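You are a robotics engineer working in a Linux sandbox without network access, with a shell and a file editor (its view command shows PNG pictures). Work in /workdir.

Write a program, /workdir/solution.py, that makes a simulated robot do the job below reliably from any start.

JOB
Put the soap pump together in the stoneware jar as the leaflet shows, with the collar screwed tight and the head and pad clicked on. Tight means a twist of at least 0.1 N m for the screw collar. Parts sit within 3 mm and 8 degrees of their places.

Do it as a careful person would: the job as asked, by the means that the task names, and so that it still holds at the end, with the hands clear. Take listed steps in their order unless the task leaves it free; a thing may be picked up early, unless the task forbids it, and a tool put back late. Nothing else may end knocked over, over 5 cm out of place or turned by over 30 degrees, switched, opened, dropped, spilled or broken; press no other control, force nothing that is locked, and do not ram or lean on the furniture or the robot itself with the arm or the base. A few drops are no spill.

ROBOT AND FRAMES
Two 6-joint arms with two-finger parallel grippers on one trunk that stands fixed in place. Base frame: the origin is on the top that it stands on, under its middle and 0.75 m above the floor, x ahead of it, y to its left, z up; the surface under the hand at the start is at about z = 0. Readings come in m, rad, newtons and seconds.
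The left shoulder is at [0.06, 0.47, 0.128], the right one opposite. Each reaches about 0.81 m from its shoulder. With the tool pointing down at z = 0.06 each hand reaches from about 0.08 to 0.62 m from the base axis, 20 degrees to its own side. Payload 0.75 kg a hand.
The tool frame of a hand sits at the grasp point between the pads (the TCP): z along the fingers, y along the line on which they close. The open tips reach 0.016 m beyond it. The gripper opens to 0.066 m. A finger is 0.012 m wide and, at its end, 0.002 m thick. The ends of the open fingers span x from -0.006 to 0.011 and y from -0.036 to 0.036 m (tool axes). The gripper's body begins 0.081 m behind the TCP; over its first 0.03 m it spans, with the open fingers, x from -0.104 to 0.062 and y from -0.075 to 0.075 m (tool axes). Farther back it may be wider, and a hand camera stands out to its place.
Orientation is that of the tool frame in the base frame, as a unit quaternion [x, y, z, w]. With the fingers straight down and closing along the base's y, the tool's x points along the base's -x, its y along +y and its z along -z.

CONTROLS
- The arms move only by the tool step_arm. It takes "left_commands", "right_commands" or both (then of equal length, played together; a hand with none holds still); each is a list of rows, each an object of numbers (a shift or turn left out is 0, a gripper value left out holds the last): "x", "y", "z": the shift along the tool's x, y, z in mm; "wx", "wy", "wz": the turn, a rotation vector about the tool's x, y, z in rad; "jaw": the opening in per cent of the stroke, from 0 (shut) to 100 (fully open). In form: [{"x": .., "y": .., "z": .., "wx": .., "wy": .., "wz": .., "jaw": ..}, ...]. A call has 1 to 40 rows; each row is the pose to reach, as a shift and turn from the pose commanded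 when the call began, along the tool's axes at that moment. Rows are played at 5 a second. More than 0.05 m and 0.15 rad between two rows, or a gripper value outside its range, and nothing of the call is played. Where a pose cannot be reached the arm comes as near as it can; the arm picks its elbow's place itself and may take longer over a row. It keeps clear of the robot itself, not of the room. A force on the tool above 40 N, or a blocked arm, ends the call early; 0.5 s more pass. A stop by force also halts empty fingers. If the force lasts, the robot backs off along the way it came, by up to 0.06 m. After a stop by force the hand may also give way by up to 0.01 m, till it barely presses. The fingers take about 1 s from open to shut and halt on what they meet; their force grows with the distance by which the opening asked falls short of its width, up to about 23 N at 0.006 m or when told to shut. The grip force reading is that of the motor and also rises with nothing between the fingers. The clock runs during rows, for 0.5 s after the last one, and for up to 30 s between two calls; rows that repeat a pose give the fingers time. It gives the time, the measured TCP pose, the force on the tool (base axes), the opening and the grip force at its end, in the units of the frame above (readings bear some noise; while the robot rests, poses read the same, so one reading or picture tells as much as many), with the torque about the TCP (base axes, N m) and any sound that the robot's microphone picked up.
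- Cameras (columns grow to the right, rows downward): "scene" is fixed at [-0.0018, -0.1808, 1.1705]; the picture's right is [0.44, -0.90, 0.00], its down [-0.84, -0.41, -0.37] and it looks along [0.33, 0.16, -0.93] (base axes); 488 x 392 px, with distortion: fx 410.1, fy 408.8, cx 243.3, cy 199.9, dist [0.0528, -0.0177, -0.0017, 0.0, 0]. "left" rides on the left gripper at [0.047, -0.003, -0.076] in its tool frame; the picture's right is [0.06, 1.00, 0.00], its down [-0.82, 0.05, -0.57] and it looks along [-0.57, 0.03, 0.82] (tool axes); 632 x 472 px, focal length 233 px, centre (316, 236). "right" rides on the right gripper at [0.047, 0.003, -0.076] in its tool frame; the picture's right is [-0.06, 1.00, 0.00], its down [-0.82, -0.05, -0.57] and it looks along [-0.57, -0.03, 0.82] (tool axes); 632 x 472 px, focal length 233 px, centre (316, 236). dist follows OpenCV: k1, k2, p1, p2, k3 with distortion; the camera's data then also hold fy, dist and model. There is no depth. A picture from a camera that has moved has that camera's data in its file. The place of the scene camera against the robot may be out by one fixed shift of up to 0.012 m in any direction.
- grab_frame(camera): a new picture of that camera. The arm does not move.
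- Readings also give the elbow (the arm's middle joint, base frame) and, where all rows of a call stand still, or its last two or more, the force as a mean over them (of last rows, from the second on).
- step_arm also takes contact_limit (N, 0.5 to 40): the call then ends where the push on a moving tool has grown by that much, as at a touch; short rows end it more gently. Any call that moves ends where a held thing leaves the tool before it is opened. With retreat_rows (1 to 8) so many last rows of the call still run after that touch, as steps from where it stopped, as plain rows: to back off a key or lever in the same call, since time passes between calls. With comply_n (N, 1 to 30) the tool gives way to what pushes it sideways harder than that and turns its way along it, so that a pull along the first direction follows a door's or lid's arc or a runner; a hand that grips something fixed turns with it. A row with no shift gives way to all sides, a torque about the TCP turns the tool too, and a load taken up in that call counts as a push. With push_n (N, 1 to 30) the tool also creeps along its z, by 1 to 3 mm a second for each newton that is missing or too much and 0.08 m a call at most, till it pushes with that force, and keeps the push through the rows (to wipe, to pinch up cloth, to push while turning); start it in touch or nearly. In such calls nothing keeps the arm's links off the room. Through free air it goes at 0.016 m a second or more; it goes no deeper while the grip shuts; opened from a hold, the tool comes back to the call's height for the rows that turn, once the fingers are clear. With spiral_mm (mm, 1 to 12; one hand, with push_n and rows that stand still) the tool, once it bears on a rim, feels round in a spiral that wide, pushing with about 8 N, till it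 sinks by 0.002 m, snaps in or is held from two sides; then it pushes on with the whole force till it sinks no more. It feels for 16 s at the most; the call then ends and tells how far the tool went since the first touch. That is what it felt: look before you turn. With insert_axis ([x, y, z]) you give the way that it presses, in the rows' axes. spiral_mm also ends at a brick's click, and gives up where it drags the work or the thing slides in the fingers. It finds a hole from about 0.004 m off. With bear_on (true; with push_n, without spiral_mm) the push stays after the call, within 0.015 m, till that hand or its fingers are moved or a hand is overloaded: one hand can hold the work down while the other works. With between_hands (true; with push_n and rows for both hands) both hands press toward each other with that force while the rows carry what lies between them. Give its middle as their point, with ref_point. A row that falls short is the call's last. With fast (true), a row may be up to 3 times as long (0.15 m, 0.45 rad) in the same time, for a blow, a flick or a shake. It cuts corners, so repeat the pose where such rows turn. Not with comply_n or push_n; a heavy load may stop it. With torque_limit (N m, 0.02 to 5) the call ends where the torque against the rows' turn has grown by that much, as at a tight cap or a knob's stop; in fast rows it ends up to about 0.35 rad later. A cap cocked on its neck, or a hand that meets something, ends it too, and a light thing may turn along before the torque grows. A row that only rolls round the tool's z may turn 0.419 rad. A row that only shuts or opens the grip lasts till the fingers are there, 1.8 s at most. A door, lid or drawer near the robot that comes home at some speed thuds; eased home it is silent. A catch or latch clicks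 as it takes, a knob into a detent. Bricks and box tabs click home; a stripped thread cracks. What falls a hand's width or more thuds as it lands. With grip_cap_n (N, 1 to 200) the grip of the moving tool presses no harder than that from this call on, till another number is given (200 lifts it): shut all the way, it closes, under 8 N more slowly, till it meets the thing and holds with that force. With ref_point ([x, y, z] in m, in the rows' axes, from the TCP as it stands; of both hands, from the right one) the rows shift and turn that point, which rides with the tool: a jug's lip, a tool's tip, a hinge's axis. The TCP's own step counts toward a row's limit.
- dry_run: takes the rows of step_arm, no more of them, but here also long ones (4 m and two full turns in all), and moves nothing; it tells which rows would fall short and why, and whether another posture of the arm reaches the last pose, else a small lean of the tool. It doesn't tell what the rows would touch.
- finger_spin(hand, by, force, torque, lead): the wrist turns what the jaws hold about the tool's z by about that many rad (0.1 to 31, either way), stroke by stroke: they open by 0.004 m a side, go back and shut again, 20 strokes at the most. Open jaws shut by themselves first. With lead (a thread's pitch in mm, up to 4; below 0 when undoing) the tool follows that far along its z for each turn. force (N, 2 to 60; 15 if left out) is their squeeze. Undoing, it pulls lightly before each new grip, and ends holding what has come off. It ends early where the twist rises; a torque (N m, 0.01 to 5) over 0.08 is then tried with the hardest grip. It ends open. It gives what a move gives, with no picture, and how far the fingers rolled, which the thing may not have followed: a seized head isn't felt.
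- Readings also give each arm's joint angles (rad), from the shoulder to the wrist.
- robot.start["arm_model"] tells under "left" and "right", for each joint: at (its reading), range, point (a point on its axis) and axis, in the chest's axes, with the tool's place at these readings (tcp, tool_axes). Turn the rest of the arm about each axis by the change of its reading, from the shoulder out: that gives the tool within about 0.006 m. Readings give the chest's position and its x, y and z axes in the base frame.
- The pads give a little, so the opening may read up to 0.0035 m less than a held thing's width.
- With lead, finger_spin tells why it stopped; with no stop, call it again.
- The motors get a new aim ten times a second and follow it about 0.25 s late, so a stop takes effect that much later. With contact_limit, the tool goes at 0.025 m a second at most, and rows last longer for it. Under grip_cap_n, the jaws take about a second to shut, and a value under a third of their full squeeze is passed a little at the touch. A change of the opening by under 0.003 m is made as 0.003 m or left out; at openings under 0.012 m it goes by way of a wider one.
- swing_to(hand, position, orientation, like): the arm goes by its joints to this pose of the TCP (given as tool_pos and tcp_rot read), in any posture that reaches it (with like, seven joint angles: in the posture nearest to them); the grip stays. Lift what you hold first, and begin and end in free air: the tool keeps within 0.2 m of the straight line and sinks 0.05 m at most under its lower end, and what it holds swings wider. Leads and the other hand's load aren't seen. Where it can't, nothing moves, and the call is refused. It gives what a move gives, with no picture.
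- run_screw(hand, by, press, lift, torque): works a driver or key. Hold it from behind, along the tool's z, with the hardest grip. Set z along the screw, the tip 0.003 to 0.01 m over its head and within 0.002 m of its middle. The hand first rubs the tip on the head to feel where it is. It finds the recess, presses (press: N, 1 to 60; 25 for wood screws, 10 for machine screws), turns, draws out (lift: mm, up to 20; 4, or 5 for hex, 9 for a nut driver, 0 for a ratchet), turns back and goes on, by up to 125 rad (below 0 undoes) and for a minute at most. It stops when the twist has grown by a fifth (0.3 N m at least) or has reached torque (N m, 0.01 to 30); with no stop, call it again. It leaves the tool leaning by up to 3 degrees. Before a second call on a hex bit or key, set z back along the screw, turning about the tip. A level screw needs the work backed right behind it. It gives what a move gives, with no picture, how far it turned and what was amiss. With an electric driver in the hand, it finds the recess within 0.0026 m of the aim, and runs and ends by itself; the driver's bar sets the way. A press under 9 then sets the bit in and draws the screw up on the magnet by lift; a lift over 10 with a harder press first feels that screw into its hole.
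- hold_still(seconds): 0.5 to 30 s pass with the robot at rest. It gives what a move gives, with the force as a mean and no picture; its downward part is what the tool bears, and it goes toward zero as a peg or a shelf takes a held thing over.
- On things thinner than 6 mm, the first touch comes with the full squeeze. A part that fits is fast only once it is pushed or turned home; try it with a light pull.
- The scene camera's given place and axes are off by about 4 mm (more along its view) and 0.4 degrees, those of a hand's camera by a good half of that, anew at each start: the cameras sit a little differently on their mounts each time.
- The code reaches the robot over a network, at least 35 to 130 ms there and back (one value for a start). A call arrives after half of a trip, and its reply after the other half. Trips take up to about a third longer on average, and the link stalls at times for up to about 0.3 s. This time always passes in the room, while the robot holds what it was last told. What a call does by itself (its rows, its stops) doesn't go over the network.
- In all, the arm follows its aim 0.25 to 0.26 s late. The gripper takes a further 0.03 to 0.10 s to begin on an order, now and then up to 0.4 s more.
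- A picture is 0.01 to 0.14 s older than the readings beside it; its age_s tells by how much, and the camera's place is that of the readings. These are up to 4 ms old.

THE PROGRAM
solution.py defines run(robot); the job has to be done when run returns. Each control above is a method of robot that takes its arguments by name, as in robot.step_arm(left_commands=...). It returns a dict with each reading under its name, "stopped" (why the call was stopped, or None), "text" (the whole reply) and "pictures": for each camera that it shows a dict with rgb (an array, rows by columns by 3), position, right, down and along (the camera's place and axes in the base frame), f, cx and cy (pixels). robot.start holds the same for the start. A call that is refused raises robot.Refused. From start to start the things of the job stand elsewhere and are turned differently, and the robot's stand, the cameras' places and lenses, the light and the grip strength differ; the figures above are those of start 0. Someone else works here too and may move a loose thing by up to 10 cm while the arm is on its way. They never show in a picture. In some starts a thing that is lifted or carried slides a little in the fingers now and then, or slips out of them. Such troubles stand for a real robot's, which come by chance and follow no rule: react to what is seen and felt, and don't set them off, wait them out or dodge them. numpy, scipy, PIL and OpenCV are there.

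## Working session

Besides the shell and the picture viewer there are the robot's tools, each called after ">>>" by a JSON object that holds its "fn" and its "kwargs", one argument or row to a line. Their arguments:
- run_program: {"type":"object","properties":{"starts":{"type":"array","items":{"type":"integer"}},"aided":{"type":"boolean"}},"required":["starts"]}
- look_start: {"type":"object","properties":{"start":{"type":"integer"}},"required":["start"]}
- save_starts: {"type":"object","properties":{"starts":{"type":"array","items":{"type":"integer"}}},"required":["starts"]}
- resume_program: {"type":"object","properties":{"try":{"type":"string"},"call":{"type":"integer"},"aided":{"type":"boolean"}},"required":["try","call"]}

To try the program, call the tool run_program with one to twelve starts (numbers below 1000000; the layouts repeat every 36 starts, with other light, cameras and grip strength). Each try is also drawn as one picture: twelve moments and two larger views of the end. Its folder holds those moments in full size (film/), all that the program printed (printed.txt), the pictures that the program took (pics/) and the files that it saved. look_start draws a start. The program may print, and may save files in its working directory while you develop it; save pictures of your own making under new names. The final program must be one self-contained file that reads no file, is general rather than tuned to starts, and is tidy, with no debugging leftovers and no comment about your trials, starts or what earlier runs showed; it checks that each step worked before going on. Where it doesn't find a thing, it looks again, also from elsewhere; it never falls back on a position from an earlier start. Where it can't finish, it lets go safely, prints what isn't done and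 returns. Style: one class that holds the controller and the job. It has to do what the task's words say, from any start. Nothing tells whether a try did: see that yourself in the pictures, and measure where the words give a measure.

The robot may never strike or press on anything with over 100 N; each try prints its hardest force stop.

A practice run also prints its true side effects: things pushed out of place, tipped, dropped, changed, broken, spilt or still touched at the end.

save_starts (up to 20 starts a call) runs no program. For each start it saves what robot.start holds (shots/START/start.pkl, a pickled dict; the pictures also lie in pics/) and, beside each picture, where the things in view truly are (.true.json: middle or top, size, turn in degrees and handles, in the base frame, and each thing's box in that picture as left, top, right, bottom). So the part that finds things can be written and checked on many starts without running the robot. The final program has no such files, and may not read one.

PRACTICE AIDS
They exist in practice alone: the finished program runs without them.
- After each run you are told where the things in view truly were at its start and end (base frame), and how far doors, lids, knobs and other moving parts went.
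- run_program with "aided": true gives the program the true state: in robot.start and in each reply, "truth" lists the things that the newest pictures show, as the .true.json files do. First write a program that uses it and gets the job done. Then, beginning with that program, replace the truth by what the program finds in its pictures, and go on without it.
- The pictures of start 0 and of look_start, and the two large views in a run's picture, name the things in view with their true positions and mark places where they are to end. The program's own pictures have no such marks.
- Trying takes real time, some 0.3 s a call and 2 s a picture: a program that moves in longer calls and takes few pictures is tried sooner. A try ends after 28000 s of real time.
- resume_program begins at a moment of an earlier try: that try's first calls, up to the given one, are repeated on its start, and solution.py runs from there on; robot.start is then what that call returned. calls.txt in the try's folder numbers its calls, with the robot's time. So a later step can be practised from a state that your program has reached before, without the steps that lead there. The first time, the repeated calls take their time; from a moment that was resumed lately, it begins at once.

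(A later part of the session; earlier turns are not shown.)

```bash
cd /workdir; cat src/parts.py src/arm.py
```

```text
from geom import *
#--
# ---------------------------------------------------------------- the things of the job

BOARD_TOP = 7 * MM
BOARD_HALF = np.array([135, 195]) * MM
PEGS = [(-95, 85, 4.3, 12), (-100, 15, 4.4, 12), (-100, -50, 8.9, 12.9), (-95, -105, 6.1, 16), (75, -132.6, 4.5, 15),
        (-95, 155, 10.5, 15)]
BOARD = [block((-135, 135), (-195, 195), (0, 6.5)), block((55, 95), (80.5, 185.5), (7, 42.5)),
         *(lathe([(radius, 7), (radius, top), (0, top)], (x, y, 0)) for x, y, radius, top in PEGS)]
JAR = [lathe([(48, 0), (52, 4.8), (52, 83.6), (46.1, 97.1), (18.6, 104.1), (18.6, 118), (14.8, 118), (14.8, 98)])]
JAR_RADIUS = 52 * MM
TIGHT_TWIST = .13

# Each part stands on the origin of its own frame, the way up it is built in; tab and spout point along x.
SHAPES = dict(
    seal=[lathe([(12.7, 0), (13.4, 0), (14.6, 1.5), (14.6, 7.3), (18.5, 7.3), (18.5, 11.8), (13.6, 11.8), (12.7, 10.8), (12.7, 0)])],
    barrel=[lathe([(4.5, 0), (7, 0), (12.3, 10), (12.3, 60), (18.2, 60), (18.2, 64), (11, 64), (10.1, 63), (10.1, 10), (4.5, 4)])],
    tube=[lathe([(0, 0), (4, 0), (4, 58), (9.75, 58), (9.75, 66), (4.35, 66), (3.4, 63), (3.4, 50)])],
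    ball=[sphere(7, (0, 0, 7))],
    spring=[lathe([(9.5, 0), (9.5, 28), (7.9, 28), (7.9, 0), (9.5, 0)])],
    piston=[lathe([(0, 0), (10, 0), (10, 10.2), (6.05, 10.2), (6.05, 60.7), (4.8, 62), (0, 62)])],
    guide=[lathe([(9.7, 0), (9.7, 5.3), (16.1, 5.3), (16.1, 9), (9.9, 9), (9.9, 18.2), (9.1, 19), (6.2, 19), (6.2, 0), (9.7, 0)])],
    collar=[lathe([(22.4, 0), (22.4, 27), (10.35, 27), (10.35, 25), (19.5, 25), (19.5, 0), (22.4, 0)])],
    sleeve=[lathe([(11.1, 0), (11.1, 14), (6.2, 14), (6.2, 0), (11.1, 0)]), block((10.9, 22), (-1.9, 1.9), (0, 14))],
    head=[lathe([(7.2, 0), (12, 0), (12, 27), (11, 28), (4.5, 28), (4.5, 33), (0, 33), (0, 17), (6, 17), (6, 1.2), (7.2, 0)]),
          lathe([(4.1, 11), (4.1, 42)], (0, 0, 21.8), (0, np.pi / 2, 0)),
          lathe([(4.1, 0), (4.1, 10.3), (0, 10.3)], (42, 0, 21.8), (0, np.radians(139), 0))],
    pad=[lathe([(5, 6), (5, 0), (15, 0), (15, 9.8), (13.2, 11), (0, 11)])])

# The ball's rim mirrors what it lies on, so it may look smaller than it is.
LOOKS = dict(ball=[[sphere(6.2, (0, 0, 7))]])

# Colours, against that of the board: red and blue tint, their spread, and the range of lightness.
COLOURS = dict(orange=(.27, -.24, .05, -.5, .2), blue=(-.16, .14, .04, -.5, .3), yellow=(.09, -.32, .07, -.5, .3),
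               green=(-.23, -.16, .06, -.8, .2), red=(.52, -.06, .1, -.9, .2), white=(.02, -.02, .025, .12, 1),
               black=(.015, .005, .035, -2, -.27), steel=(.01, 0, .06, -2, 1))

# The leaflet's order. Lengths in mm: the heights and the width at which a part is gripped; the height of its foot
# over the jar's when seated; how deep it is led into or onto its base, and how nearly it is aimed; the jaw opening
# and the height on the part for pressing it; last, the most force in N that it is pressed home with, if it needs that.
STEPS = [
    # name     colour    grip     width base      seat lead aim  press      force
    ('seal',   'orange', (11.2,), 6,    'jar',    110, 4,   .6,  (15.5, 7), 22),
    ('barrel', 'white',  (63,),   36.4, 'seal',   62,  56,  2,   (48, 61),  0),
    ('tube',   'blue',   (66,),   19.5, 'barrel', 15,  60,  2,   None,      0),
    ('ball',   'steel',  (7,),    14,   'barrel', 78,  4,   1.5, None,      0),
    ('spring', 'steel',  (21,),   19,   'barrel', 81,  14,  .7,  None,      0),
    ('piston', 'yellow', (52,),   12,   'barrel', 109, 7,   .7,  (4, 62),   31),
    ('guide',  'green',  (16,),   19.8, 'piston', 121, 48,  .6,  (31, 12),  0),
    ('collar', 'black',  (19,),   44.8, 'piston', 106, 57,  1.5, None,      0),
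    ('sleeve', 'red',    (9,),    22.2, 'piston', 140, 29,  .6,  (34, 7),   0),
    ('head',   'black',  (7, 10), 24,   'piston', 154, 11,  .6,  (13, 28),  31),
    ('pad',    'white',  (8,),    30,   'head',   182, 2.5, .5,  (13, 11),  31)]
SEAL_WALL = 15.2 * MM

# Hand camera in the tool frame, and the middle between the ends of the fingers.
MOUNT = pose(np.array([45.9, -2.7, -75.4]) * MM, (-.4905, -.46166, 1.45962))
TIP = np.array([3.8, 0, 15.5]) * MM
TOOL_DOWN = pose(turn=(0, np.pi, 0))
FULL_OPENING = 66 * MM
JOINTS = [0, 1, 3, 4, 5, 6]
JOINT_STIFFNESS = 180
WIDEST_ROLL = 2.4
HOVER = pose((0, 0, -35 * MM))


def make_part(name, colour, grip, width, base, seat, lead, aim, press, force):
    points = outline(SHAPES[name])
    low, high = points.min(0), points.max(0)
    part = Record(name=name, shape=SHAPES[name], outline=points, middle=(low + high) / 2, height=high[2], colour=colour,
                  grip_heights=np.array(grip) * MM, width=width * MM, base=base, seat=seat * MM, lead=lead * MM, aim=aim * MM,
                  press=press and np.array(press) * MM, force=force, keyed=len(SHAPES[name]) > 1,
                  aside=SEAL_WALL * (name == 'seal'), sunk=name in ('tube', 'ball', 'spring'), snaps=name in ('head', 'pad'),
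                  T=None, grip=None, since=0, on_jar=False, pressed=0, turns=0, tries=0, clicks=0, tight=False)

    cloud = np.random.default_rng(0).uniform(low, high, (3000, 3))
    part.body = cloud[gap_to([variant(part, np.eye(4))], cloud) < 0][:60]

    # Holds are tool poses in the part's frame: one row for each spin about its axis, one column for each style.
    styles = np.array([(lean, height, depth) for lean in angles(15, -165, 181) for height in part.grip_heights for depth in (3 * MM, 5 * MM)])
    holds = np.array([pose(UP * height) @ TOOL_DOWN @ turned(lean, 1) @ pose((0, part.aside, depth) - TIP) for lean, height, depth in styles])
    part.holds = np.array([turned(spin) @ holds for spin in angles(10)])
    part.leans, part.shallow, part.luck = styles[:, 0], styles[:, 2] < 4 * MM, 0
    touching = gap_to([variant(part, np.eye(4))], apply(part.holds, hand_points(part.width + MM)[:90])).min(-1) < 0
    part.fouls = touching & (name != 'seal')
    return part


def label_pattern():
    """The word on the jar's wall, with a margin: one column for each degree, one row for each mm from 60 down to 31."""
    letters = []
    for letter in 'SOAP':
        drawn = cv2.putText(np.zeros((120, 120), np.uint8), letter, (10, 100), cv2.FONT_HERSHEY_SIMPLEX, 3.5, 255, 14)
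        x, y, width, height = cv2.boundingRect(drawn)
        letters.append(np.pad(cv2.resize(drawn[y:y + height, x:x + width], (16, 16), interpolation=cv2.INTER_AREA), ((7, 7), (1, 0))))
    return cv2.GaussianBlur(np.pad(np.hstack(letters), ((0, 0), (5, 6))).astype(np.float32), (0, 0), 1)


def hand_points(opening):
    """Points on the fingers, the gripper's body and the wrist, in the tool frame."""
    points = []
    for back in (0, 2, 5, 9, 14, 20, 28, 38, 50, 65, 80):
        for across in np.linspace(0, 1, 3 + back // 20):
            x, thick = -1.3 - .375 * back + across * (10.3 + .58 * back), 1.5 + back * (.1 + .33 * across ** .5)
            points += [(x, side * (opening / MM / 2 + y), 15.5 - back) for side in (1, -1) for y in (.1 * back, thick)]
    points += [(x, y, -81) for x in np.linspace(-104, 62, 10) for y in np.linspace(-75, 75, 9)]
    points += [(x, y, z) for x in (-104, -50, 0, 62) for y in np.linspace(-75, 75, 5) for z in (-110, -140)]
    points += [(x, y, z) for x in (-40, 40) for y in (-40, 40) for z in (-180, -230)]
    return np.array(points) * MM
from parts import *
class Arm:
#--
    def __init__(self, robot):
        self.robot = robot
        model, chest = robot.start['arm_model']['left'], np.array(robot.start['chest position'])
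        self.zero, self.limits = np.array(model['at'])[JOINTS], np.array(model['range'])[JOINTS]
        self.pivots, self.axes = np.array(model['point'])[JOINTS] + chest, unit(np.array(model['axis'])[JOINTS])
        self.twists = np.zeros((6, 4, 4))
        for twist, pivot, axis in zip(self.twists, self.pivots, self.axes):
            twist[:3, :3], twist[:3, 3] = np.cross(np.eye(3), axis), np.cross(pivot, axis)
        self.home = pose(model['tcp'] + chest, Rotation.from_matrix(np.transpose(model['tool_axes'])).as_rotvec())

        # Friction: how far each joint ends from its aim after moving backward (row 0) or forward (row 1).
        self.lag = np.array([[5.5, 27, 15, 2.5, 4, 5], [-5.5, 6, 4, -2.5, -3, -5]]) * 1e-3
        self.clicks = 0
        self.begin_calibration()
        self.note(robot.start)
        self.aim, self.jaw, self.mount = self.q.copy(), 100., MOUNT
        self.parts = {row[0]: make_part(*row) for row in STEPS}
        self.board = self.jar = self.held = self.bore = self.white = self.given_mount = None
        self.front, self.front_seen = np.pi, False
        self.views, self.looks, self.random = [], 0, np.random.default_rng(0)

    # ------------------------------------------------------------ kinematics

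    def chain(self, q, true=True):
        """Tool pose, link frames, joint pivots and joint axes; true adds the calibration."""
        angle = (q - self.zero)[..., None, None]
        joints = np.eye(4) + np.sin(angle) * self.twists + (1 - np.cos(angle)) * (self.twists @ self.twists)
        frames = [np.eye(4)]
        if true:
            frames, joints = [self.link_errors[0]], joints @ self.link_errors[1:]
        for i in range(6):
            frames.append(frames[-1] @ joints[..., i, :, :])
        links = np.stack(frames[1:], -3)
        axes = (links[..., :3, :3] @ self.axes[:, :, None])[..., 0]
        pivots = (links[..., :3, :3] @ self.pivots[:, :, None])[..., 0] + links[..., :3, 3]
        jacobian = np.concatenate([np.cross(axes, (frames[-1] @ self.home)[..., None, :3, 3] - pivots), axes], -1)
        return Record(tool=frames[-1] @ self.home, frames=frames, pivots=pivots, jacobian=np.swapaxes(jacobian, -1, -2))

    def joints_for(self, T, q=None, true=True):
        """Joint angles for tool poses T, sought from q; NaN where there are none."""
        if q is None:
            away = T[..., :3, 3] - self.pivots[1]
            q = np.zeros(T.shape[:-2] + (6,)) + (0, .3, 1.4, 0, 1.4, 0)
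            q[..., 0] = -np.arctan2(away[..., 1], away[..., 0])
            q[..., 5] = np.arctan2(-T[..., 0, 1] - T[..., 1, 0], T[..., 1, 1] - T[..., 0, 0]) + q[..., 0]
        for _ in range(25):
            arm = self.chain(q, true)
            miss = offset(T, arm.tool)
            if np.abs(miss).max(initial=0) < 1e-7:
                break
            across = np.swapaxes(arm.jacobian, -1, -2)
            step = np.linalg.solve(across @ arm.jacobian + 1e-6 * np.eye(6), across @ miss[..., None])[..., 0]
            q = q + step * .4 / np.maximum(np.abs(step).max(-1, keepdims=True), .4)
        return np.where(np.abs(miss).max(-1, keepdims=True) < 1e-4, wrapped(q), np.nan)

    def comfort(self, q):
        """Margin in rad to the joint limits, to a stretched arm or wrist, and of the elbow to the side."""
        elbow_room = (self.pivots[1, 1] + .035 - self.chain(np.nan_to_num(q)).pivots[..., 2, 1]) * 5
        margins = [(q - self.limits[:, 0]).min(-1) - .08, (self.limits[:, 1] - q).min(-1) - .08,
                   q[..., 2] - .42, q[..., 4] - .3, 1.7 - np.abs(q[..., 3]), elbow_room]
        return np.nan_to_num(np.min(margins, 0), nan=-1)

    @property
    def tool(self):
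        return self.chain(self.q).tool

    # ------------------------------------------------------------ moving

    def note(self, reading):
        """Take in a reading; the tool's position is read more finely than the joints are."""
        self.reading, self.opening, self.push = reading, reading['left_finger_gap'], reading['left_contact_force'][2]
        self.clicks += bool(re.search('heard:.*(snap|click)', reading['text']))
        q = np.array(reading['left_joint angles'])[JOINTS]
        arm = self.chain(q, true=False)
        read = pose(reading['left_tool_pos'], Rotation.from_quat(reading['left_tcp_rot']).as_rotvec())
        weight = np.repeat([15., 1.], 3)
        self.q = q + np.linalg.lstsq(np.vstack([arm.jacobian * weight[:, None], np.eye(6)]),
                                     np.r_[offset(read, arm.tool) * weight, np.zeros(6)], rcond=None)[0]

    def send(self, aims):
        """Play joint aims as rows; tells whether all of them were played."""
        for first in range(0, len(aims), 40):
            batch = np.array(aims[first:first + 40])
            steps = offset(inv(self.chain(self.aim, False).tool) @ self.chain(batch, False).tool, np.eye(4))
            rows = [dict(zip(('x', 'y', 'z', 'wx', 'wy', 'wz', 'jaw'), map(float, [*step[:3] / MM, *step[3:], self.jaw])))
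                    for step in steps]
            self.note(self.robot.step_arm(left_commands=rows))
            if self.reading['stopped'] or 'out of reach' in self.reading['text']:
                self.aim = self.q.copy()
                return False
            self.aim = batch[-1]
        return True

    def lead(self, path):
        """Aims that drive the joints along a path, each led by its friction lag; also the way each joint goes last."""
        aims, aim, q, way = [], self.aim, self.q, np.full(6, -1)
        for goal in [self.q + np.clip(path[0] - self.q, -1e-3, 1e-3), *path]:
            moves = np.abs(goal - q) > 7e-4
            way = np.where(moves, goal > q, way)
            aim, q = np.where(moves, goal - self.lag[way, range(6)], aim), np.where(moves, goal, q)
            aims.append(aim)
        return self.spaced(aims) + aims[-1:], way

    def follow(self, path, free=True):
        """Drive the joints along a path; in free air their lag is relearnt on arrival."""
        aims, way = self.lead(path)
        if not self.send(aims):
            raise RuntimeError('the arm was stopped: %s' % self.reading['stopped'])
        if self.held and not self.holds(self.held):
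            raise RuntimeError('the %s slipped out' % self.held.name)
        for joint in np.flatnonzero((way >= 0) & free):
            self.lag[way[joint], joint] += .4 * np.clip(self.q[joint] - path[-1][joint], -.01, .01)

    def spaced(self, aims):
        """The aims with as many in between as the size of a row calls for."""
        out = [self.aim]
        for aim in aims:
            last = out[-1]
            count = int(max(np.abs(aim - last)[:3].sum() * .7 / .048, np.abs(aim - last).sum() / .145)) + 1
            out += [last + (aim - last) * (i + 1) / count for i in range(count)]
        return out[1:]

    def line_to(self, T, stride=.01):
        """Joint path that takes the tool straight to T."""
        start = self.tool
        step = offset(T, start)
        count = int(max(np.linalg.norm(step[:3]) / stride, np.linalg.norm(step[3:]) / .06)) + 1
        path = self.joints_for(np.array([nudged(start, step * (i + 1) / count) for i in range(count)]), np.tile(self.q, (count, 1)))
        if self.comfort(path).min() < -.07:
            raise RuntimeError('a pose is out of reach')
        return path

    def move(self, T, within=None, height_weight=.25, tries=5):
        """Go straight to T and, if asked, correct until the finger tips are that near to it; height counts for less."""
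        for _ in range(tries if within else 1):
            self.follow(self.line_to(T))
            if within and np.linalg.norm((apply(self.tool, TIP) - apply(T, TIP)) * (1, 1, height_weight)) < within:
                break

    def set_jaw(self, opening):
        self.jaw = float(np.clip(opening / FULL_OPENING * 100, 0, 100))
        self.send([self.aim] * 7)

    def holds(self, part):
        return -4 * MM < self.opening - part.width < 3 * MM

    def swing(self, q):
        """Go to joint angles by an absolute command, after which the commanded pose is known exactly."""
        T = self.chain(q, False).tool
        self.note(self.robot.swing_to(hand='left', position=T[:3, 3].tolist(), like=np.insert(q, 2, 0).tolist(),
                                      orientation=Rotation.from_matrix(T[:3, :3]).as_quat().tolist()))
        self.aim = self.q.copy() if self.reading['stopped'] else q

    # ------------------------------------------------------------ keeping clear

    def known(self, without=None):
        """The board, the jar and the parts whose places are known and that are not in the hand."""
        left_out = [thing.name for thing in (without, self.held) if thing]
        return [thing for thing in (self.board, self.jar, *self.parts.values()) if thing.T is not None and thing.name not in left_out]

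    def clearance(self, tools, opening, things=None, loaded=False):
        """Room between the hand and the things at each tool pose; the parts behind the finger tips count as thicker."""
        points = hand_points(opening)
        margins = np.minimum(.07 * (TIP[2] - points[:, 2]), 8 * MM)
        if loaded and self.held:
            load = apply(self.held.grip, self.held.outline[::3])
            points, margins = np.vstack([points, load]), np.r_[margins, np.zeros(len(load))]
        points = apply(tools, points)
        return (np.minimum(gap_to(self.known() if things is None else things, points), points[..., 2]) - margins).min(-1)

    def beside_board(self, points):
        return (np.abs((points - self.board.T[:3, 3]) @ self.board.T[:3, :2]) - BOARD_HALF).max(-1)

    def overhang(self, tools):
        """How far the hand reaches, at the height of bottles, into the room around the board where others' things stand."""
        points = apply(tools, hand_points(.04))
        return np.maximum(np.minimum(self.beside_board(points) - .045, (.19 - points[..., 2]) * 2), 0).max(-1)

    def way_up(self, q, height):
        """Joint path from q up to a height: straight while that is in reach, then by the shoulder."""
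        start = self.chain(q).tool
        rises = np.arange(.02, height - start[2, 3] + .019, .02)
        path = self.joints_for(np.array([start] + [raised(start, rise) for rise in rises]), q)[1:]
        path = [q, *path[np.cumprod(self.comfort(path) > -.03) > 0]]
        while self.chain(path[-1]).tool[2, 3] < height - .01 and self.comfort(step := path[-1] - (0, .04, 0, 0, 0, 0)) > -.06:
            path.append(step)
        return path

    def travel(self, T, q=None):
        """Bring the tool to T by the lowest way that keeps clear."""
        q = self.joints_for(T) if q is None else q
        if self.comfort(q) < -.06:
            raise RuntimeError('a pose is out of reach')
        ways = []
        for height in np.r_[0, .11:.32:.04][int(np.abs(q - self.q).sum() > .5):]:
            up, down = self.way_up(self.q, height), self.way_up(q, height)[::-1]
            across = np.linspace(up[-1], down[0], int(np.abs(down[0] - up[-1]).sum() / .07) + 2)
            room = self.clearance(self.chain(np.array([*up, *across, *down])).tool, max(self.opening, self.jaw / 100 * FULL_OPENING), loaded=True)
            wanted = np.full(len(room), min(.02, .7 * room[0], .7 * room[-1]))
            wanted[len(up):-len(down)] = .02 if height else wanted[0]
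            ways.append(Record(path=[*up[1:], *across[:-1:2], across[-1], *down], score=(room - wanted).min(), room=room.min()))
            if ways[-1].score >= 0:
                break
        if best_of(ways).room < min(0, room[0]) - 4 * MM:
            raise RuntimeError('there is no clear way')
        self.follow(best_of(ways).path)

    # ------------------------------------------------------------ looking

    def snap(self):
        """A view from the hand camera, with the joint angles that go with its given pose."""
        view = make_view(self.robot.grab_frame(camera='left')['pictures']['left'])
        self.q = view.q = self.joints_for(view.T @ inv(self.given_mount), self.q, true=False)
        view.opening = self.opening
        return view

    def set_camera(self, view, T):
        view.T, view.tool = T, T @ inv(self.mount)
        view.hand = [Record(shape=finger_shape(view.opening, 1), T=view.tool)]
        view.load = [Record(shape=self.held.shape, T=view.tool @ self.held.grip)] if self.held else []

    def look(self):
        """Take a picture and improve the calibration and the jar's place with it."""
        view = self.snap()
        self.calibrate(view)
        self.looks += 1
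        self.views, view.number = self.views[-15:] + [view], self.looks
        return view

    def find_mount(self, views):
        """The camera's true pose on the gripper, from the edges of the open fingers in its pictures."""
        views = [Record(**{**vars(view), 'T': MOUNT, 'hand': []}) for view in views]
        shape = finger_shape(np.mean([view.opening for view in views]))
        tries = [fit(Record(shape=shape, T=pose(shift * MM)), views, [.005] * 3 + [.002] * 3, reaches=(12, 6, 3))
                 for shift in np.mgrid[-3:4:3, -2:3:2, -8:9:4].reshape(3, -1).T]
        return inv(best_of(tries).T) @ MOUNT

    def begin_calibration(self):
        """The unknowns: a small pose error for the stand and behind each joint, and the place of the jar."""
        self.errors, self.link_errors = np.zeros((7, 6)), np.tile(np.eye(4), (7, 1, 1))
        self.doubt = np.diag(np.r_[[.015, .015, .008, .01, .01, .03], ([.0005] * 3 + [.0015] * 3) * 6, .01, .01] ** 2)
        for i, (axis, sigma) in enumerate(zip(self.axes, (.02, .01, .01, .04, .04, .04))):
            self.doubt[6 * i + 9:6 * i + 12, 6 * i + 9:6 * i + 12] += np.outer(axis, axis) * sigma ** 2

    def doubt_jar(self, shift):
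        self.doubt[42:, 42:] += np.eye(2) * shift ** 2

    def calibrate(self, view):
        """Kalman update from the edges of the board and the jar; leaves the best camera pose in the view."""
        self.doubt += np.diag(np.r_[[.0002] * 3, [0] * 39, [.0003] * 2] ** 2)
        arm = self.chain(view.q)
        camera, jar = arm.tool @ self.mount, self.jar.T
        effect = np.zeros((8, 44))
        effect[6:, 42:] = np.eye(2)
        for i, (frame, pivot) in enumerate(zip(arm.frames, [self.pivots[0], *arm.pivots])):
            effect[:3, 6 * i:6 * i + 3] = effect[3:6, 6 * i + 3:6 * i + 6] = frame[:3, :3]
            effect[:3, 6 * i + 3:6 * i + 6] = np.cross(frame[:3, :3].T, camera[:3, 3] - pivot).T
        doubt = effect @ self.doubt @ effect.T + np.diag(np.r_[[.0002] * 3, [.001] * 3, 0, 0] ** 2)
        prior, wobble = inv(doubt), np.sqrt(np.diag(doubt)[3:5].max())
        turns = np.arange(-.12, .121, .03) if wobble > .02 else [0]
        reaches = (10, 5, 3) if wobble > .003 or doubt[6, 6] > MM ** 2 else (5, 3)
        tries = [self.match_landmarks(view, camera, jar, prior, (a, b), reaches) for a in turns for b in turns]
        score, shift, information = max(tries, key=lambda result: result[0])
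        self.jar.T = jar
        view.support, view.surprise = score, shift @ prior @ shift
        if score < .25 or view.surprise > 60:
            return self.set_camera(view, camera)
        gain = self.doubt @ effect.T @ prior
        self.doubt = self.doubt - gain @ (doubt - inv(prior + information / 4)) @ gain.T
        self.doubt = (self.doubt + self.doubt.T) / 2
        self.errors += (gain @ shift)[:42].reshape(7, 6)
        self.link_errors = np.array([pose(pivot + error[:3], error[3:]) @ pose(-pivot)
                                     for error, pivot in zip(self.errors, [self.pivots[0], *self.pivots])])
        self.move_jar(pose((*shift[6:], 0)))
        self.set_camera(view, nudged(camera, shift[:6]))

    def match_landmarks(self, view, camera, jar, prior, first_turn, reaches):
        """Shift of the camera and the jar that best explains the view; also its score and information."""
        self.set_camera(view, nudged(camera, np.r_[0, 0, 0, first_turn, 0]))
        self.jar.T = jar
        for reach in reaches:
            blockers, rows = self.known() + view.hand + view.load, []
            for mark in (self.board, self.jar):
                edges = visible_edges(view, mark, [thing for thing in blockers if thing is not mark])
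                slopes = np.c_[-edges.pull, np.cross(view.T[:3, 3] - edges.points, edges.pull), edges.pull[:, :2] * (mark is self.jar)]
                rows.append((slopes, *edge_peaks(view, edges, reach)))
            back = np.r_[offset(camera, view.T), (jar - self.jar.T)[:2, 3]]
            step, information, support = solve_edges(*map(np.concatenate, zip(*rows)), prior * 4, back, reach / 2)
            self.set_camera(view, nudged(view.T, step[:6]))
            self.jar.T = pose((*step[6:], 0)) @ self.jar.T
        return support.sum() / (len(support) + 30), np.r_[offset(view.T, camera), (self.jar.T - jar)[:2, 3]], information

    def built(self, without=None):
        return [self.jar] + [part for part in self.parts.values() if part.on_jar and part is not without]

    def move_jar(self, change):
        """Move the jar and all that is built on it."""
        for thing in self.built():
            thing.T = change @ thing.T
```

```bash
cd /workdir; cat src/find.py
```

```text
from arm import *
class Find(Arm):
#--
    # ------------------------------------------------------------ finding things

    def find_board(self, view):
        """Rough place of the board and the jar: a light rectangle of the board's size with the jar's edges on it."""
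        cell = 4 * MM
        x, y = np.meshgrid(np.arange(0, .8, cell), np.arange(-.4, .7, cell), indexing='ij')
        ground = np.stack([x, y, np.zeros_like(x)], -1)
        light = sample(view.image, project(view, ground))[..., 1:].mean(-1)
        light = np.clip(light - np.percentile(light, 30), 0, 60)
        x, y = np.meshgrid(*[np.arange(-65, 66) * cell] * 2, indexing='ij')
        yaws, contrast = angles(3, -90, 90), []
        for cos, sin in zip(np.cos(yaws), np.sin(yaws)):
            out = np.maximum(np.abs(x * cos + y * sin) - BOARD_HALF[0], np.abs(y * cos - x * sin) - BOARD_HALF[1])
            inner, outer = (out < 0) & (out > -.02), (out > 0) & (out < .02)
            contrast.append(cv2.filter2D(light, -1, inner / inner.sum() - outer / outer.sum()))
        contrast, found = np.array(contrast), []
        for index in peaks(contrast.max(0), 2, 20):
            T = pose(ground[index], UP * yaws[contrast[(..., *index)].argmax()])
            board = best_of(fit(Record(shape=BOARD[:2], T=T @ turned(flip)), [view], flat(.01, .05), reaches=(4, 2))
                            for flip in (0, np.pi))
            jar = self.find_jar(JAR, view, board.T[:3, 3], board.T, .03)
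            found.append(Record(board=board, jar=jar, score=board.score + jar.score))
        return best_of(found)

    def find_jar(self, shape, view, near, board, stride):
        """The best fit of the jar, standing on the board or beside it, within a hand's width of a place."""
        places = near[:2] + np.mgrid[-.12:.121:stride, -.12:.121:stride].reshape(2, -1).T
        on_board = (np.abs((places - board[:2, 3]) @ board[:2, :2]) < BOARD_HALF).all(1)
        return best_of(fit(Record(shape=shape, T=pose((*place, height))), [view], flat(stride, 1e-5), view.load, spacing=5)
                       for place, height in zip(places, on_board * BOARD_TOP))

    def check_jar(self, view):
        """Make sure that the jar stands where it is thought to; if it has to be sought, the step is broken off."""
        shape = [variant(piece, inv(self.jar.T) @ thing.T @ piece.T) for thing in self.built() for piece in thing.shape]
        here, found = (fit(Record(shape=shape, T=self.jar.T), [view], flat(shift, 1e-5), view.load, reaches)
                       for shift, reaches in ((.5 * MM, (3,)), (5 * MM, (16, 8, 4, 2))))
        if here.seen < 60 or here.score > max(.22, found.score - .1):
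            return
        surveys = 0
        while found.score < .33 or found.seen < 60:
            if (surveys := surveys + 1) > 6:
                raise RuntimeError('the jar is not to be seen')
            found = self.find_jar(shape, self.survey(view.number, self.jar.T), self.jar.T[:3, 3], self.board.T, .012)
        self.front_seen &= np.linalg.norm(found.T - self.jar.T) < 3 * MM
        self.move_jar(found.T @ inv(self.jar.T))
        self.doubt_jar(MM)
        if surveys:
            raise RuntimeError('the jar had to be found again')

    def read_label(self, view):
        """Bearing of the middle of the label on the jar's wall, and how well the view shows it there."""
        pattern, bearings = label_pattern(), angles(1, -39, 399)
        out = np.c_[np.cos(bearings), np.sin(bearings), 0 * bearings]
        wall = self.jar.T[:3, 3] + out * JAR_RADIUS + UP * np.arange(60, 30, -1)[:, None, None] * MM
        pixels = project(view, wall)
        facing = ((unit(view.T[:3, 3] - wall) * out).sum(-1) > .15) & in_frame(view, pixels)
        pale = np.log(sample(view.image, pixels)[..., 0])
        pale = (pale - pale[[0, 1, 2, -3, -2, -1]].mean(0)) * facing
        match = cv2.matchTemplate(pale + self.random.normal(0, .005, pale.shape).astype(np.float32), pattern, cv2.TM_CCOEFF_NORMED)[0]
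        match *= np.convolve(facing.all(0), np.ones(pattern.shape[1]), 'valid') > pattern.shape[1] - 8
        return Record(bearing=np.radians(match.argmax()), score=match.max())

    def find_front(self):
        """Find the side of the jar that bears the label, looking first from the robot's side."""
        for side in np.radians([180, 140, 220, 100, 260, 60, 300, 0]):
            out = np.array([np.cos(side), np.sin(side), 0])
            label = self.read_label(self.look_at(self.jar.T[:3, 3] + out * JAR_RADIUS + UP * .045, .1, (.8, .95), out[:2]))
            if label.score > .55:
                for part in self.built()[1:]:
                    part.T = self.jar.T @ turned(label.bearing - self.front) @ inv(self.jar.T) @ part.T
                self.front, self.front_seen = label.bearing, True
                return
        raise RuntimeError('the label of the jar was not found')

    def bore_profile(self, view):
        """Lightness of rings down in the barrel's bore, against that of its flange."""
        barrel = self.parts['barrel']
        rings = [circle_points(radius * MM) + UP * (barrel.height - depth * MM) for radius, depth in [*((r, 25) for r in range(2, 10)), (14.5, 0)]]
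        light = np.log(sample(view.image, project(view, apply(barrel.T, np.array(rings))))).mean((1, 2))
        return light[:-1] - light[-1]

    def height_over_floor(self, points):
        """Signed distance of points from the table or the board's plate."""
        return np.minimum(points[..., 2], np.maximum(self.beside_board(points), points[..., 2] - BOARD_TOP))

    def board_colour(self, view):
        points = apply(self.board.T, np.array([(x, y, BOARD_TOP) for x in np.linspace(-.9, .9, 12) * BOARD_HALF[0]
                                               for y in np.linspace(-.9, .9, 16) * BOARD_HALF[1]]))
        pixels = project(view, points)
        return np.median(sample(view.image, pixels[None])[0, self.in_sight(view, pixels[None])[0]], 0)

    def in_sight(self, view, pixels):
        """Which of a grid of pixels lie in the picture and show neither the hand nor the jar."""
        if view.covered is None:
            grid = np.stack(np.meshgrid(*(np.arange(0, size, 4.) for size in view.rgb.shape[1::-1])), -1)
            depth = hits([*view.hand, self.jar], view.T[:3, 3], rays_through(view, grid.reshape(-1, 2)))
            view.covered = cv2.dilate(np.isfinite(depth).reshape(grid.shape[:2]).astype(np.float32), np.ones((3, 3)))
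        return in_frame(view, pixels) & (sample(view.covered, pixels / 4) < .5)

    def likeness(self, view, pixels, colour):
        """How well a grid of pixels matches a colour, from 0 to 1; steel also has to glitter."""
        red, blue, spread, darkest, lightest = COLOURS[colour]
        tone = np.log(sample(view.image, pixels) / self.white)
        match = np.exp(-.5 * (((tone[..., ::2] - tone[..., 1:2] - (red, blue)) / spread) ** 2).sum(-1))
        if colour == 'steel':
            glitter = sample(view.glitter, pixels) / self.white.mean()
            return match * glitter ** 2 / (glitter ** 2 + .04 ** 2)
        return match * np.interp(tone.mean(-1), (darkest - .08, darkest, lightest, lightest + .08), (0, 1, 1, 0))

    def colour_contrast(self, part, views, others):
        """How much more of the part's colour the views show within its outline than around it."""
        inner, outer = [[0]], [[0]]
        for view in views:
            corners, eye = project(view, apply(part.T, part.outline)), view.T[:3, 3]
            low, high = corners.min(0), corners.max(0)
            pixels = np.stack(np.meshgrid(*np.linspace(1.2 * low - .2 * high, 1.2 * high - .2 * low, 20).T), -1).reshape(-1, 2)
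            rays, match = rays_through(view, pixels), self.likeness(view, pixels[None], part.colour)[0]
            own, other = hits([part], eye, rays), hits([*others, *view.hand], eye, rays)
            clear = in_frame(view, pixels) & np.isinf(own) & np.isinf(hits(view.hand, eye, rays))
            inner.append(match[in_frame(view, pixels) & (own < other)])
            outer.append(match[clear])
        return np.concatenate(inner).mean() - np.concatenate(outer).mean()

    @staticmethod
    def spread(part, T, shift, turn):
        """Spread of a part at pose T that may shift and may turn about its middle, in the ways that show."""
        turns = np.array([1, 1, part.keyed]) * turn * (part.name != 'ball')
        return spread_about(T @ pose(part.middle), np.r_[np.ones(3) * shift, turns] + 1e-6, T)

    def match(self, part, T, views, shift, turn, reaches=(8, 4, 2), resting=True):
        """A copy of the part fitted from pose T on, scored by its edges and its colour."""
        others, floor = self.neighbours(part, T), self.height_over_floor if resting else None
        guess = best_of(fit(Record(shape=shape, outline=part.outline, T=T), views, self.spread(part, T, shift, turn), others, reaches, floor=floor)
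                        for shape in [part.shape, *LOOKS.get(part.name, [])])
        guess.shape, guess.colour = part.shape, part.colour
        guess.edges, guess.contrast = guess.score, self.colour_contrast(guess, views, others)
        guess.score += guess.contrast / 2 - .015 * tilt(guess.T)
        return guess

    def neighbours(self, part, T):
        """The things that may hide a part at pose T."""
        return [thing for thing in self.known(part) if thing is self.board or thing is self.jar
                or np.linalg.norm((thing.T - T)[:2, 3]) < .05 + thing.height * 1.2]

    def refine(self, part, T, views, tries, resting=True):
        """The best of several fits from around pose T."""
        steps = self.random.multivariate_normal(np.zeros(6), self.spread(part, T, 2.4 * MM, .16), tries - 1)
        return best_of(self.match(part, start, views, 3 * MM, .2, resting=resting) for start in [T, *(nudged(T, step) for step in steps)])

    def spots(self, part, views):
        """Places on the table where the views agree on the part's colour, the likeliest first."""
        cell = 3 * MM
        x, y = np.meshgrid(*(np.arange(-half, half, cell) + middle for half, middle in zip(BOARD_HALF + .25, self.board.T[:2, 3])))
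        ground = np.stack([x, y, np.zeros_like(x)], -1)
        size, maps = part.outline[:, :2].std() / cell, []
        for height in np.arange(.01, part.height + .008, .01):
            total, count = 0 * x, 0
            for view in views:
                pixels = project(view, ground + UP * height)
                seen = self.in_sight(view, pixels) * np.exp(-np.linalg.norm(ground - view.T[:3, 3], axis=-1) / .25)
                blurred = cv2.GaussianBlur(self.likeness(view, pixels, part.colour), (0, 0), 1)
                total, count = total + seen * np.sqrt(blurred), count + seen
            level = (total / (count + .15)) ** 2
            maps.append(cv2.GaussianBlur(level, (0, 0), size * .7) - cv2.GaussianBlur(level, (0, 0), size * 2.5))
        score = np.max(maps, 0)
        taken = gap_to([thing for thing in self.known(part) if thing is not self.board], ground + UP * .012) < 2 * MM
        score = np.where(taken, 0, score) * np.interp(self.beside_board(ground), (.07, .2), (1, .5))
        return [ground[index] for index in peaks(score, 7, 4) if score[index] > max(.2 * score.max(), .01)]

    def ways_to_lie(self, part, spot):
        """Turns in which the part can rest: upright or on its head, also tipped over the board's edge, or on its side."""
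        if part.name == 'ball':
            return [np.eye(4)]
        standing = [turned(spin) @ turned(flip, 0) for spin in angles(45 if part.keyed else 360) for flip in (0, np.pi)]
        if abs(self.beside_board(spot)) < .025:
            outward = unit(self.beside_board(spot + np.eye(3) * MM) - self.beside_board(spot))
            standing += [pose(turn=np.cross(UP, outward) * .45) @ turn for turn in standing]
        return standing + [turned(spin) @ turned(side, 0) for spin in angles(30) for side in (np.pi / 2, -np.pi / 2)[:1 + part.keyed]]

    def laid(self, part, turn, spot):
        """Pose of the part, turned so, with its middle over a spot and resting on what is there."""
        T = pose((*spot[:2], .1)) @ turn @ pose(-part.middle)
        points = apply(T, part.outline)
        return raised(T, -(points[:, 2] - BOARD_TOP * (self.beside_board(points) < 0)).min())

    def centred(self, part, T, views):
        """The part near pose T, shifted over the table to where its colour and its edges show best."""
        shifts = np.mgrid[-24:25:3, -24:25:3, :1].reshape(3, -1).T * MM
        total, count = np.zeros((2, 2, len(shifts)))
        for view in views:
            edges = visible_edges(view, variant(part, T), spacing=4)
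            body, rims = (project(view, points + shifts[:, None]) for points in (apply(T, part.body), np.vstack([edges.points, T[:3, 3]])))
            across = np.vstack([edges.normals, (0, 0)]) * max(1.5 * MM * view.f / np.linalg.norm((view.T - T)[:3, 3]), 1)
            steps = ((sample(view.image, rims + across) - sample(view.image, rims - across)) ** 2).sum(-1)
            for row, (pixels, match) in enumerate([(body, self.likeness(view, body, part.colour)), (rims, steps / (steps + 20 ** 2))]):
                seen = self.in_sight(view, pixels)
                total[row] += (seen * match).sum(1)
                count[row] += seen.sum(1)
        scores = (1, 2) @ (total / (count + 10))
        return Record(T=self.laid(part, pose(-T[:3, 3]) @ T, apply(T, part.middle) + shifts[scores.argmax()]), score=scores.max())

    def seek_at(self, part, spot, views):
        """The likeliest pose of the part near a spot."""
        guesses = [self.centred(part, self.laid(part, turn, spot), views) for turn in self.ways_to_lie(part, spot)]
        guesses = guesses[:1] + sorted(guesses[1:], key=lambda guess: -guess.score)[:14 if part.keyed else 5]
        guesses = sorted((self.match(part, guess.T, views, 4 * MM, .2) for guess in guesses), key=lambda guess: -guess.score)
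        return best_of(self.refine(part, guess.T, views, 6) for guess in guesses[:3])

    def nearest_views(self, part, point, count):
        """The views since the part last moved that show a point, the nearest first."""
        views = [view for view in self.views if view.number > part.since and self.in_sight(view, project(view, point)[None, None]).all()]
        return sorted(views, key=lambda view: np.linalg.norm(view.T[:3, 3] - point))[:count]

    def search(self, part):
        """Poses at which the views may show the part, the likeliest first."""
        found = []
        for spot in self.spots(part, [view for view in self.views if view.number > part.since][-10:]):
            if views := self.nearest_views(part, spot + UP * (BOARD_TOP + part.height / 2), 4):
                guess = self.seek_at(part, spot, views)
                guess.score -= .1 / len(views) ** 2 + max(self.beside_board(spot) - .07, 0)
                found.append(guess)
                if guess.edges > .65 and guess.contrast > .4 and guess.score > .85:
                    break
        return sorted(found, key=lambda guess: -guess.score)

    def locate(self, part, tries=12):
        """Find the part; while no view shows it clearly, look again from nearer and from elsewhere."""
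        last, part.T, checked = part.T, None, []
        for attempt in range(tries):
            guesses = self.search(part)
            enough = (.58 if part.name == 'ball' else .68) - .015 * attempt
            for guess in guesses:
                if guess.edges > enough - .23 and guess.contrast > .28 and guess.score > enough:
                    part.T = guess.T
                    return
            spots = [apply(guess.T, part.middle) for guess in guesses if guess.score > .5]
            spots = [spot for spot in spots if sum(np.linalg.norm(spot - other) < .02 for other in checked) < 1 + attempt // 4]
            if spots and attempt % 3 < 2:
                checked.append(spots[0])
                self.look_at(spots[0], .07, (.3, .55))
            else:
                self.survey(part.since, last)
        raise RuntimeError('the %s was not found' % part.name)

    @staticmethod
    def like_poses(part, T):
        """The poses that are the same as T for the part: the spring and the sleeve have no top."""
        flip = pose(UP * part.height) @ turned(np.pi, 0)
        return [T, T @ flip] if part.name in ('spring', 'sleeve') else [T]

    def confirm(self, part, view):
        """Fix the part's pose by a close view; tells whether it is still there."""
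        resting = part.T[2, 3] < .09
        views = [view] + [other for other in self.nearest_views(part, apply(part.T, part.middle), 3) if other is not view]
        others = [self.seek_at(part, apply(part.T, part.middle), views)] if resting and part.keyed else []
        guess = preferred(self.refine(part, part.T, views, 4, resting), others, .03)
        guess = self.match(part, guess.T, [view], MM, .03, (4, 2), resting)
        if resting and tilt(guess.T) < .1:
            upright = self.laid(part, turned(heading(guess.T)), apply(guess.T, part.middle))
            upright = self.match(part, upright, [view], (MM, MM, 0), (0, 0, .03), (4, 2), False)
            guess = upright if upright.edges > guess.edges - .04 else guess
        part.T = min(self.like_poses(part, guess.T), key=lambda T: np.abs(T - part.T).sum())
        return guess.edges > .3 and guess.contrast > .18 and guess.edges + guess.contrast > .62

    # ------------------------------------------------------------ choosing where to look from

    def viewpoints(self, targets, distance, leans):
        """Tool poses, with their joint angles, that point at the targets and are within reach and clear."""
        turns = np.array([turned(yaw) @ TOOL_DOWN @ turned(lean, 1) @ pose(-UP * distance) for yaw in angles(15) for lean in leans])
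        tools = np.concatenate([pose(target) @ turns for target in targets])
        q = self.joints_for(tools)
        keep = self.comfort(q) > 0
        keep[keep] = (self.clearance(tools[keep], FULL_OPENING) > .01) & (self.overhang(tools[keep]) < .02)
        return tools[keep], q[keep]

    def shows(self, tools, points):
        """How well the camera sees each point from each tool pose: near, above the fingers and not behind the jar."""
        cameras = tools @ self.mount
        rays = points - cameras[:, None, :3, 3]
        across, down, ahead = np.moveaxis(rays @ cameras[:, :3, :3], -1, 0)
        free = (np.abs(across) < 1.2 * ahead) & (down > -.9 * ahead) & (down < -.2 * ahead)
        for share in (.12, .25, .4):
            free &= gap_to([self.jar], points - rays * share) > 2 * MM
        return free * np.minimum(.27 / np.linalg.norm(rays, axis=-1), 1) ** 2

    def blocked(self, tools, point):
        """At which tool poses other things stand in the camera's line of sight to a point."""
        things = [Record(shape=BOARD[1:2], T=self.board.T)] + [thing for thing in self.known()[1:] if gap_to([thing], point) > 5 * MM]
        line = point + (apply(tools, MOUNT[:3, 3]) - point)[..., None, :] * np.linspace(.15, 1, 18)[:, None]
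        return gap_to(things, line).min(-1) < 5 * MM

    def best_overview(self, since, near=None):
        """The viewpoint that adds the most to what the views since a given one show of the table, or of a place on it."""
        ground = apply(self.board.T, np.mgrid[-.35:.36:.025, -.4:.41:.025, .015:.016].reshape(3, -1).T)
        need = np.interp(self.beside_board(ground), (.07, .1, .2), (1, .1, .03))
        if near is not None:
            need = need * .2 + np.exp(-.5 * np.linalg.norm((ground - near[:3, 3])[:, :2], axis=1) ** 2 / .08 ** 2)
        for view in self.views:
            need = need * (1 - .7 * (view.number > since) * self.shows(view.tool[None], ground)[0])
        targets = apply(self.board.T, np.mgrid[-.12:.13:.12, -.18:.19:.12, :1].reshape(3, -1).T)
        tools, q = self.viewpoints(targets, .21, (0, .4))
        best = (self.shows(tools, ground) @ need * (1 - .02 * np.abs(q - self.q).sum(1))).argmax()
        return tools[best], q[best]

    def survey(self, since=0, near=None):
        self.jaw = 0. if self.held else 100.
        self.travel(*self.best_overview(since, near))
        return self.look()

    def look_at(self, target, distance, slants, side=None):
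        """Look at a point along a line that is so far off the vertical, from a given side or else from a new one."""
        self.jaw = 0. if self.held else 100.
        for distance in distance + np.array([0, .03, .07, .12]):
            tools, q = self.viewpoints([target], distance, np.arctan2(MOUNT[0, 3], distance - MOUNT[2, 3]) - np.array(slants))
            if len(tools):
                eyes = apply(tools, MOUNT[:3, 3])
                cost = .1 * np.abs(q - self.q).sum(1) + 3 * (self.shows(tools, target[None])[:, 0] == 0) * (target[2] < .1)
                cost += 2 * self.blocked(tools, target)
                if side is not None:
                    cost -= 5 * unit((eyes - target)[:, :2]) @ side
                for view in self.views[-6:]:
                    cost += np.exp(-np.linalg.norm(eyes - view.T[:3, 3], axis=1) / .04)
                self.travel(tools[cost.argmin()], q[cost.argmin()])
                return self.look()
        return self.survey(self.looks, pose(target))
```

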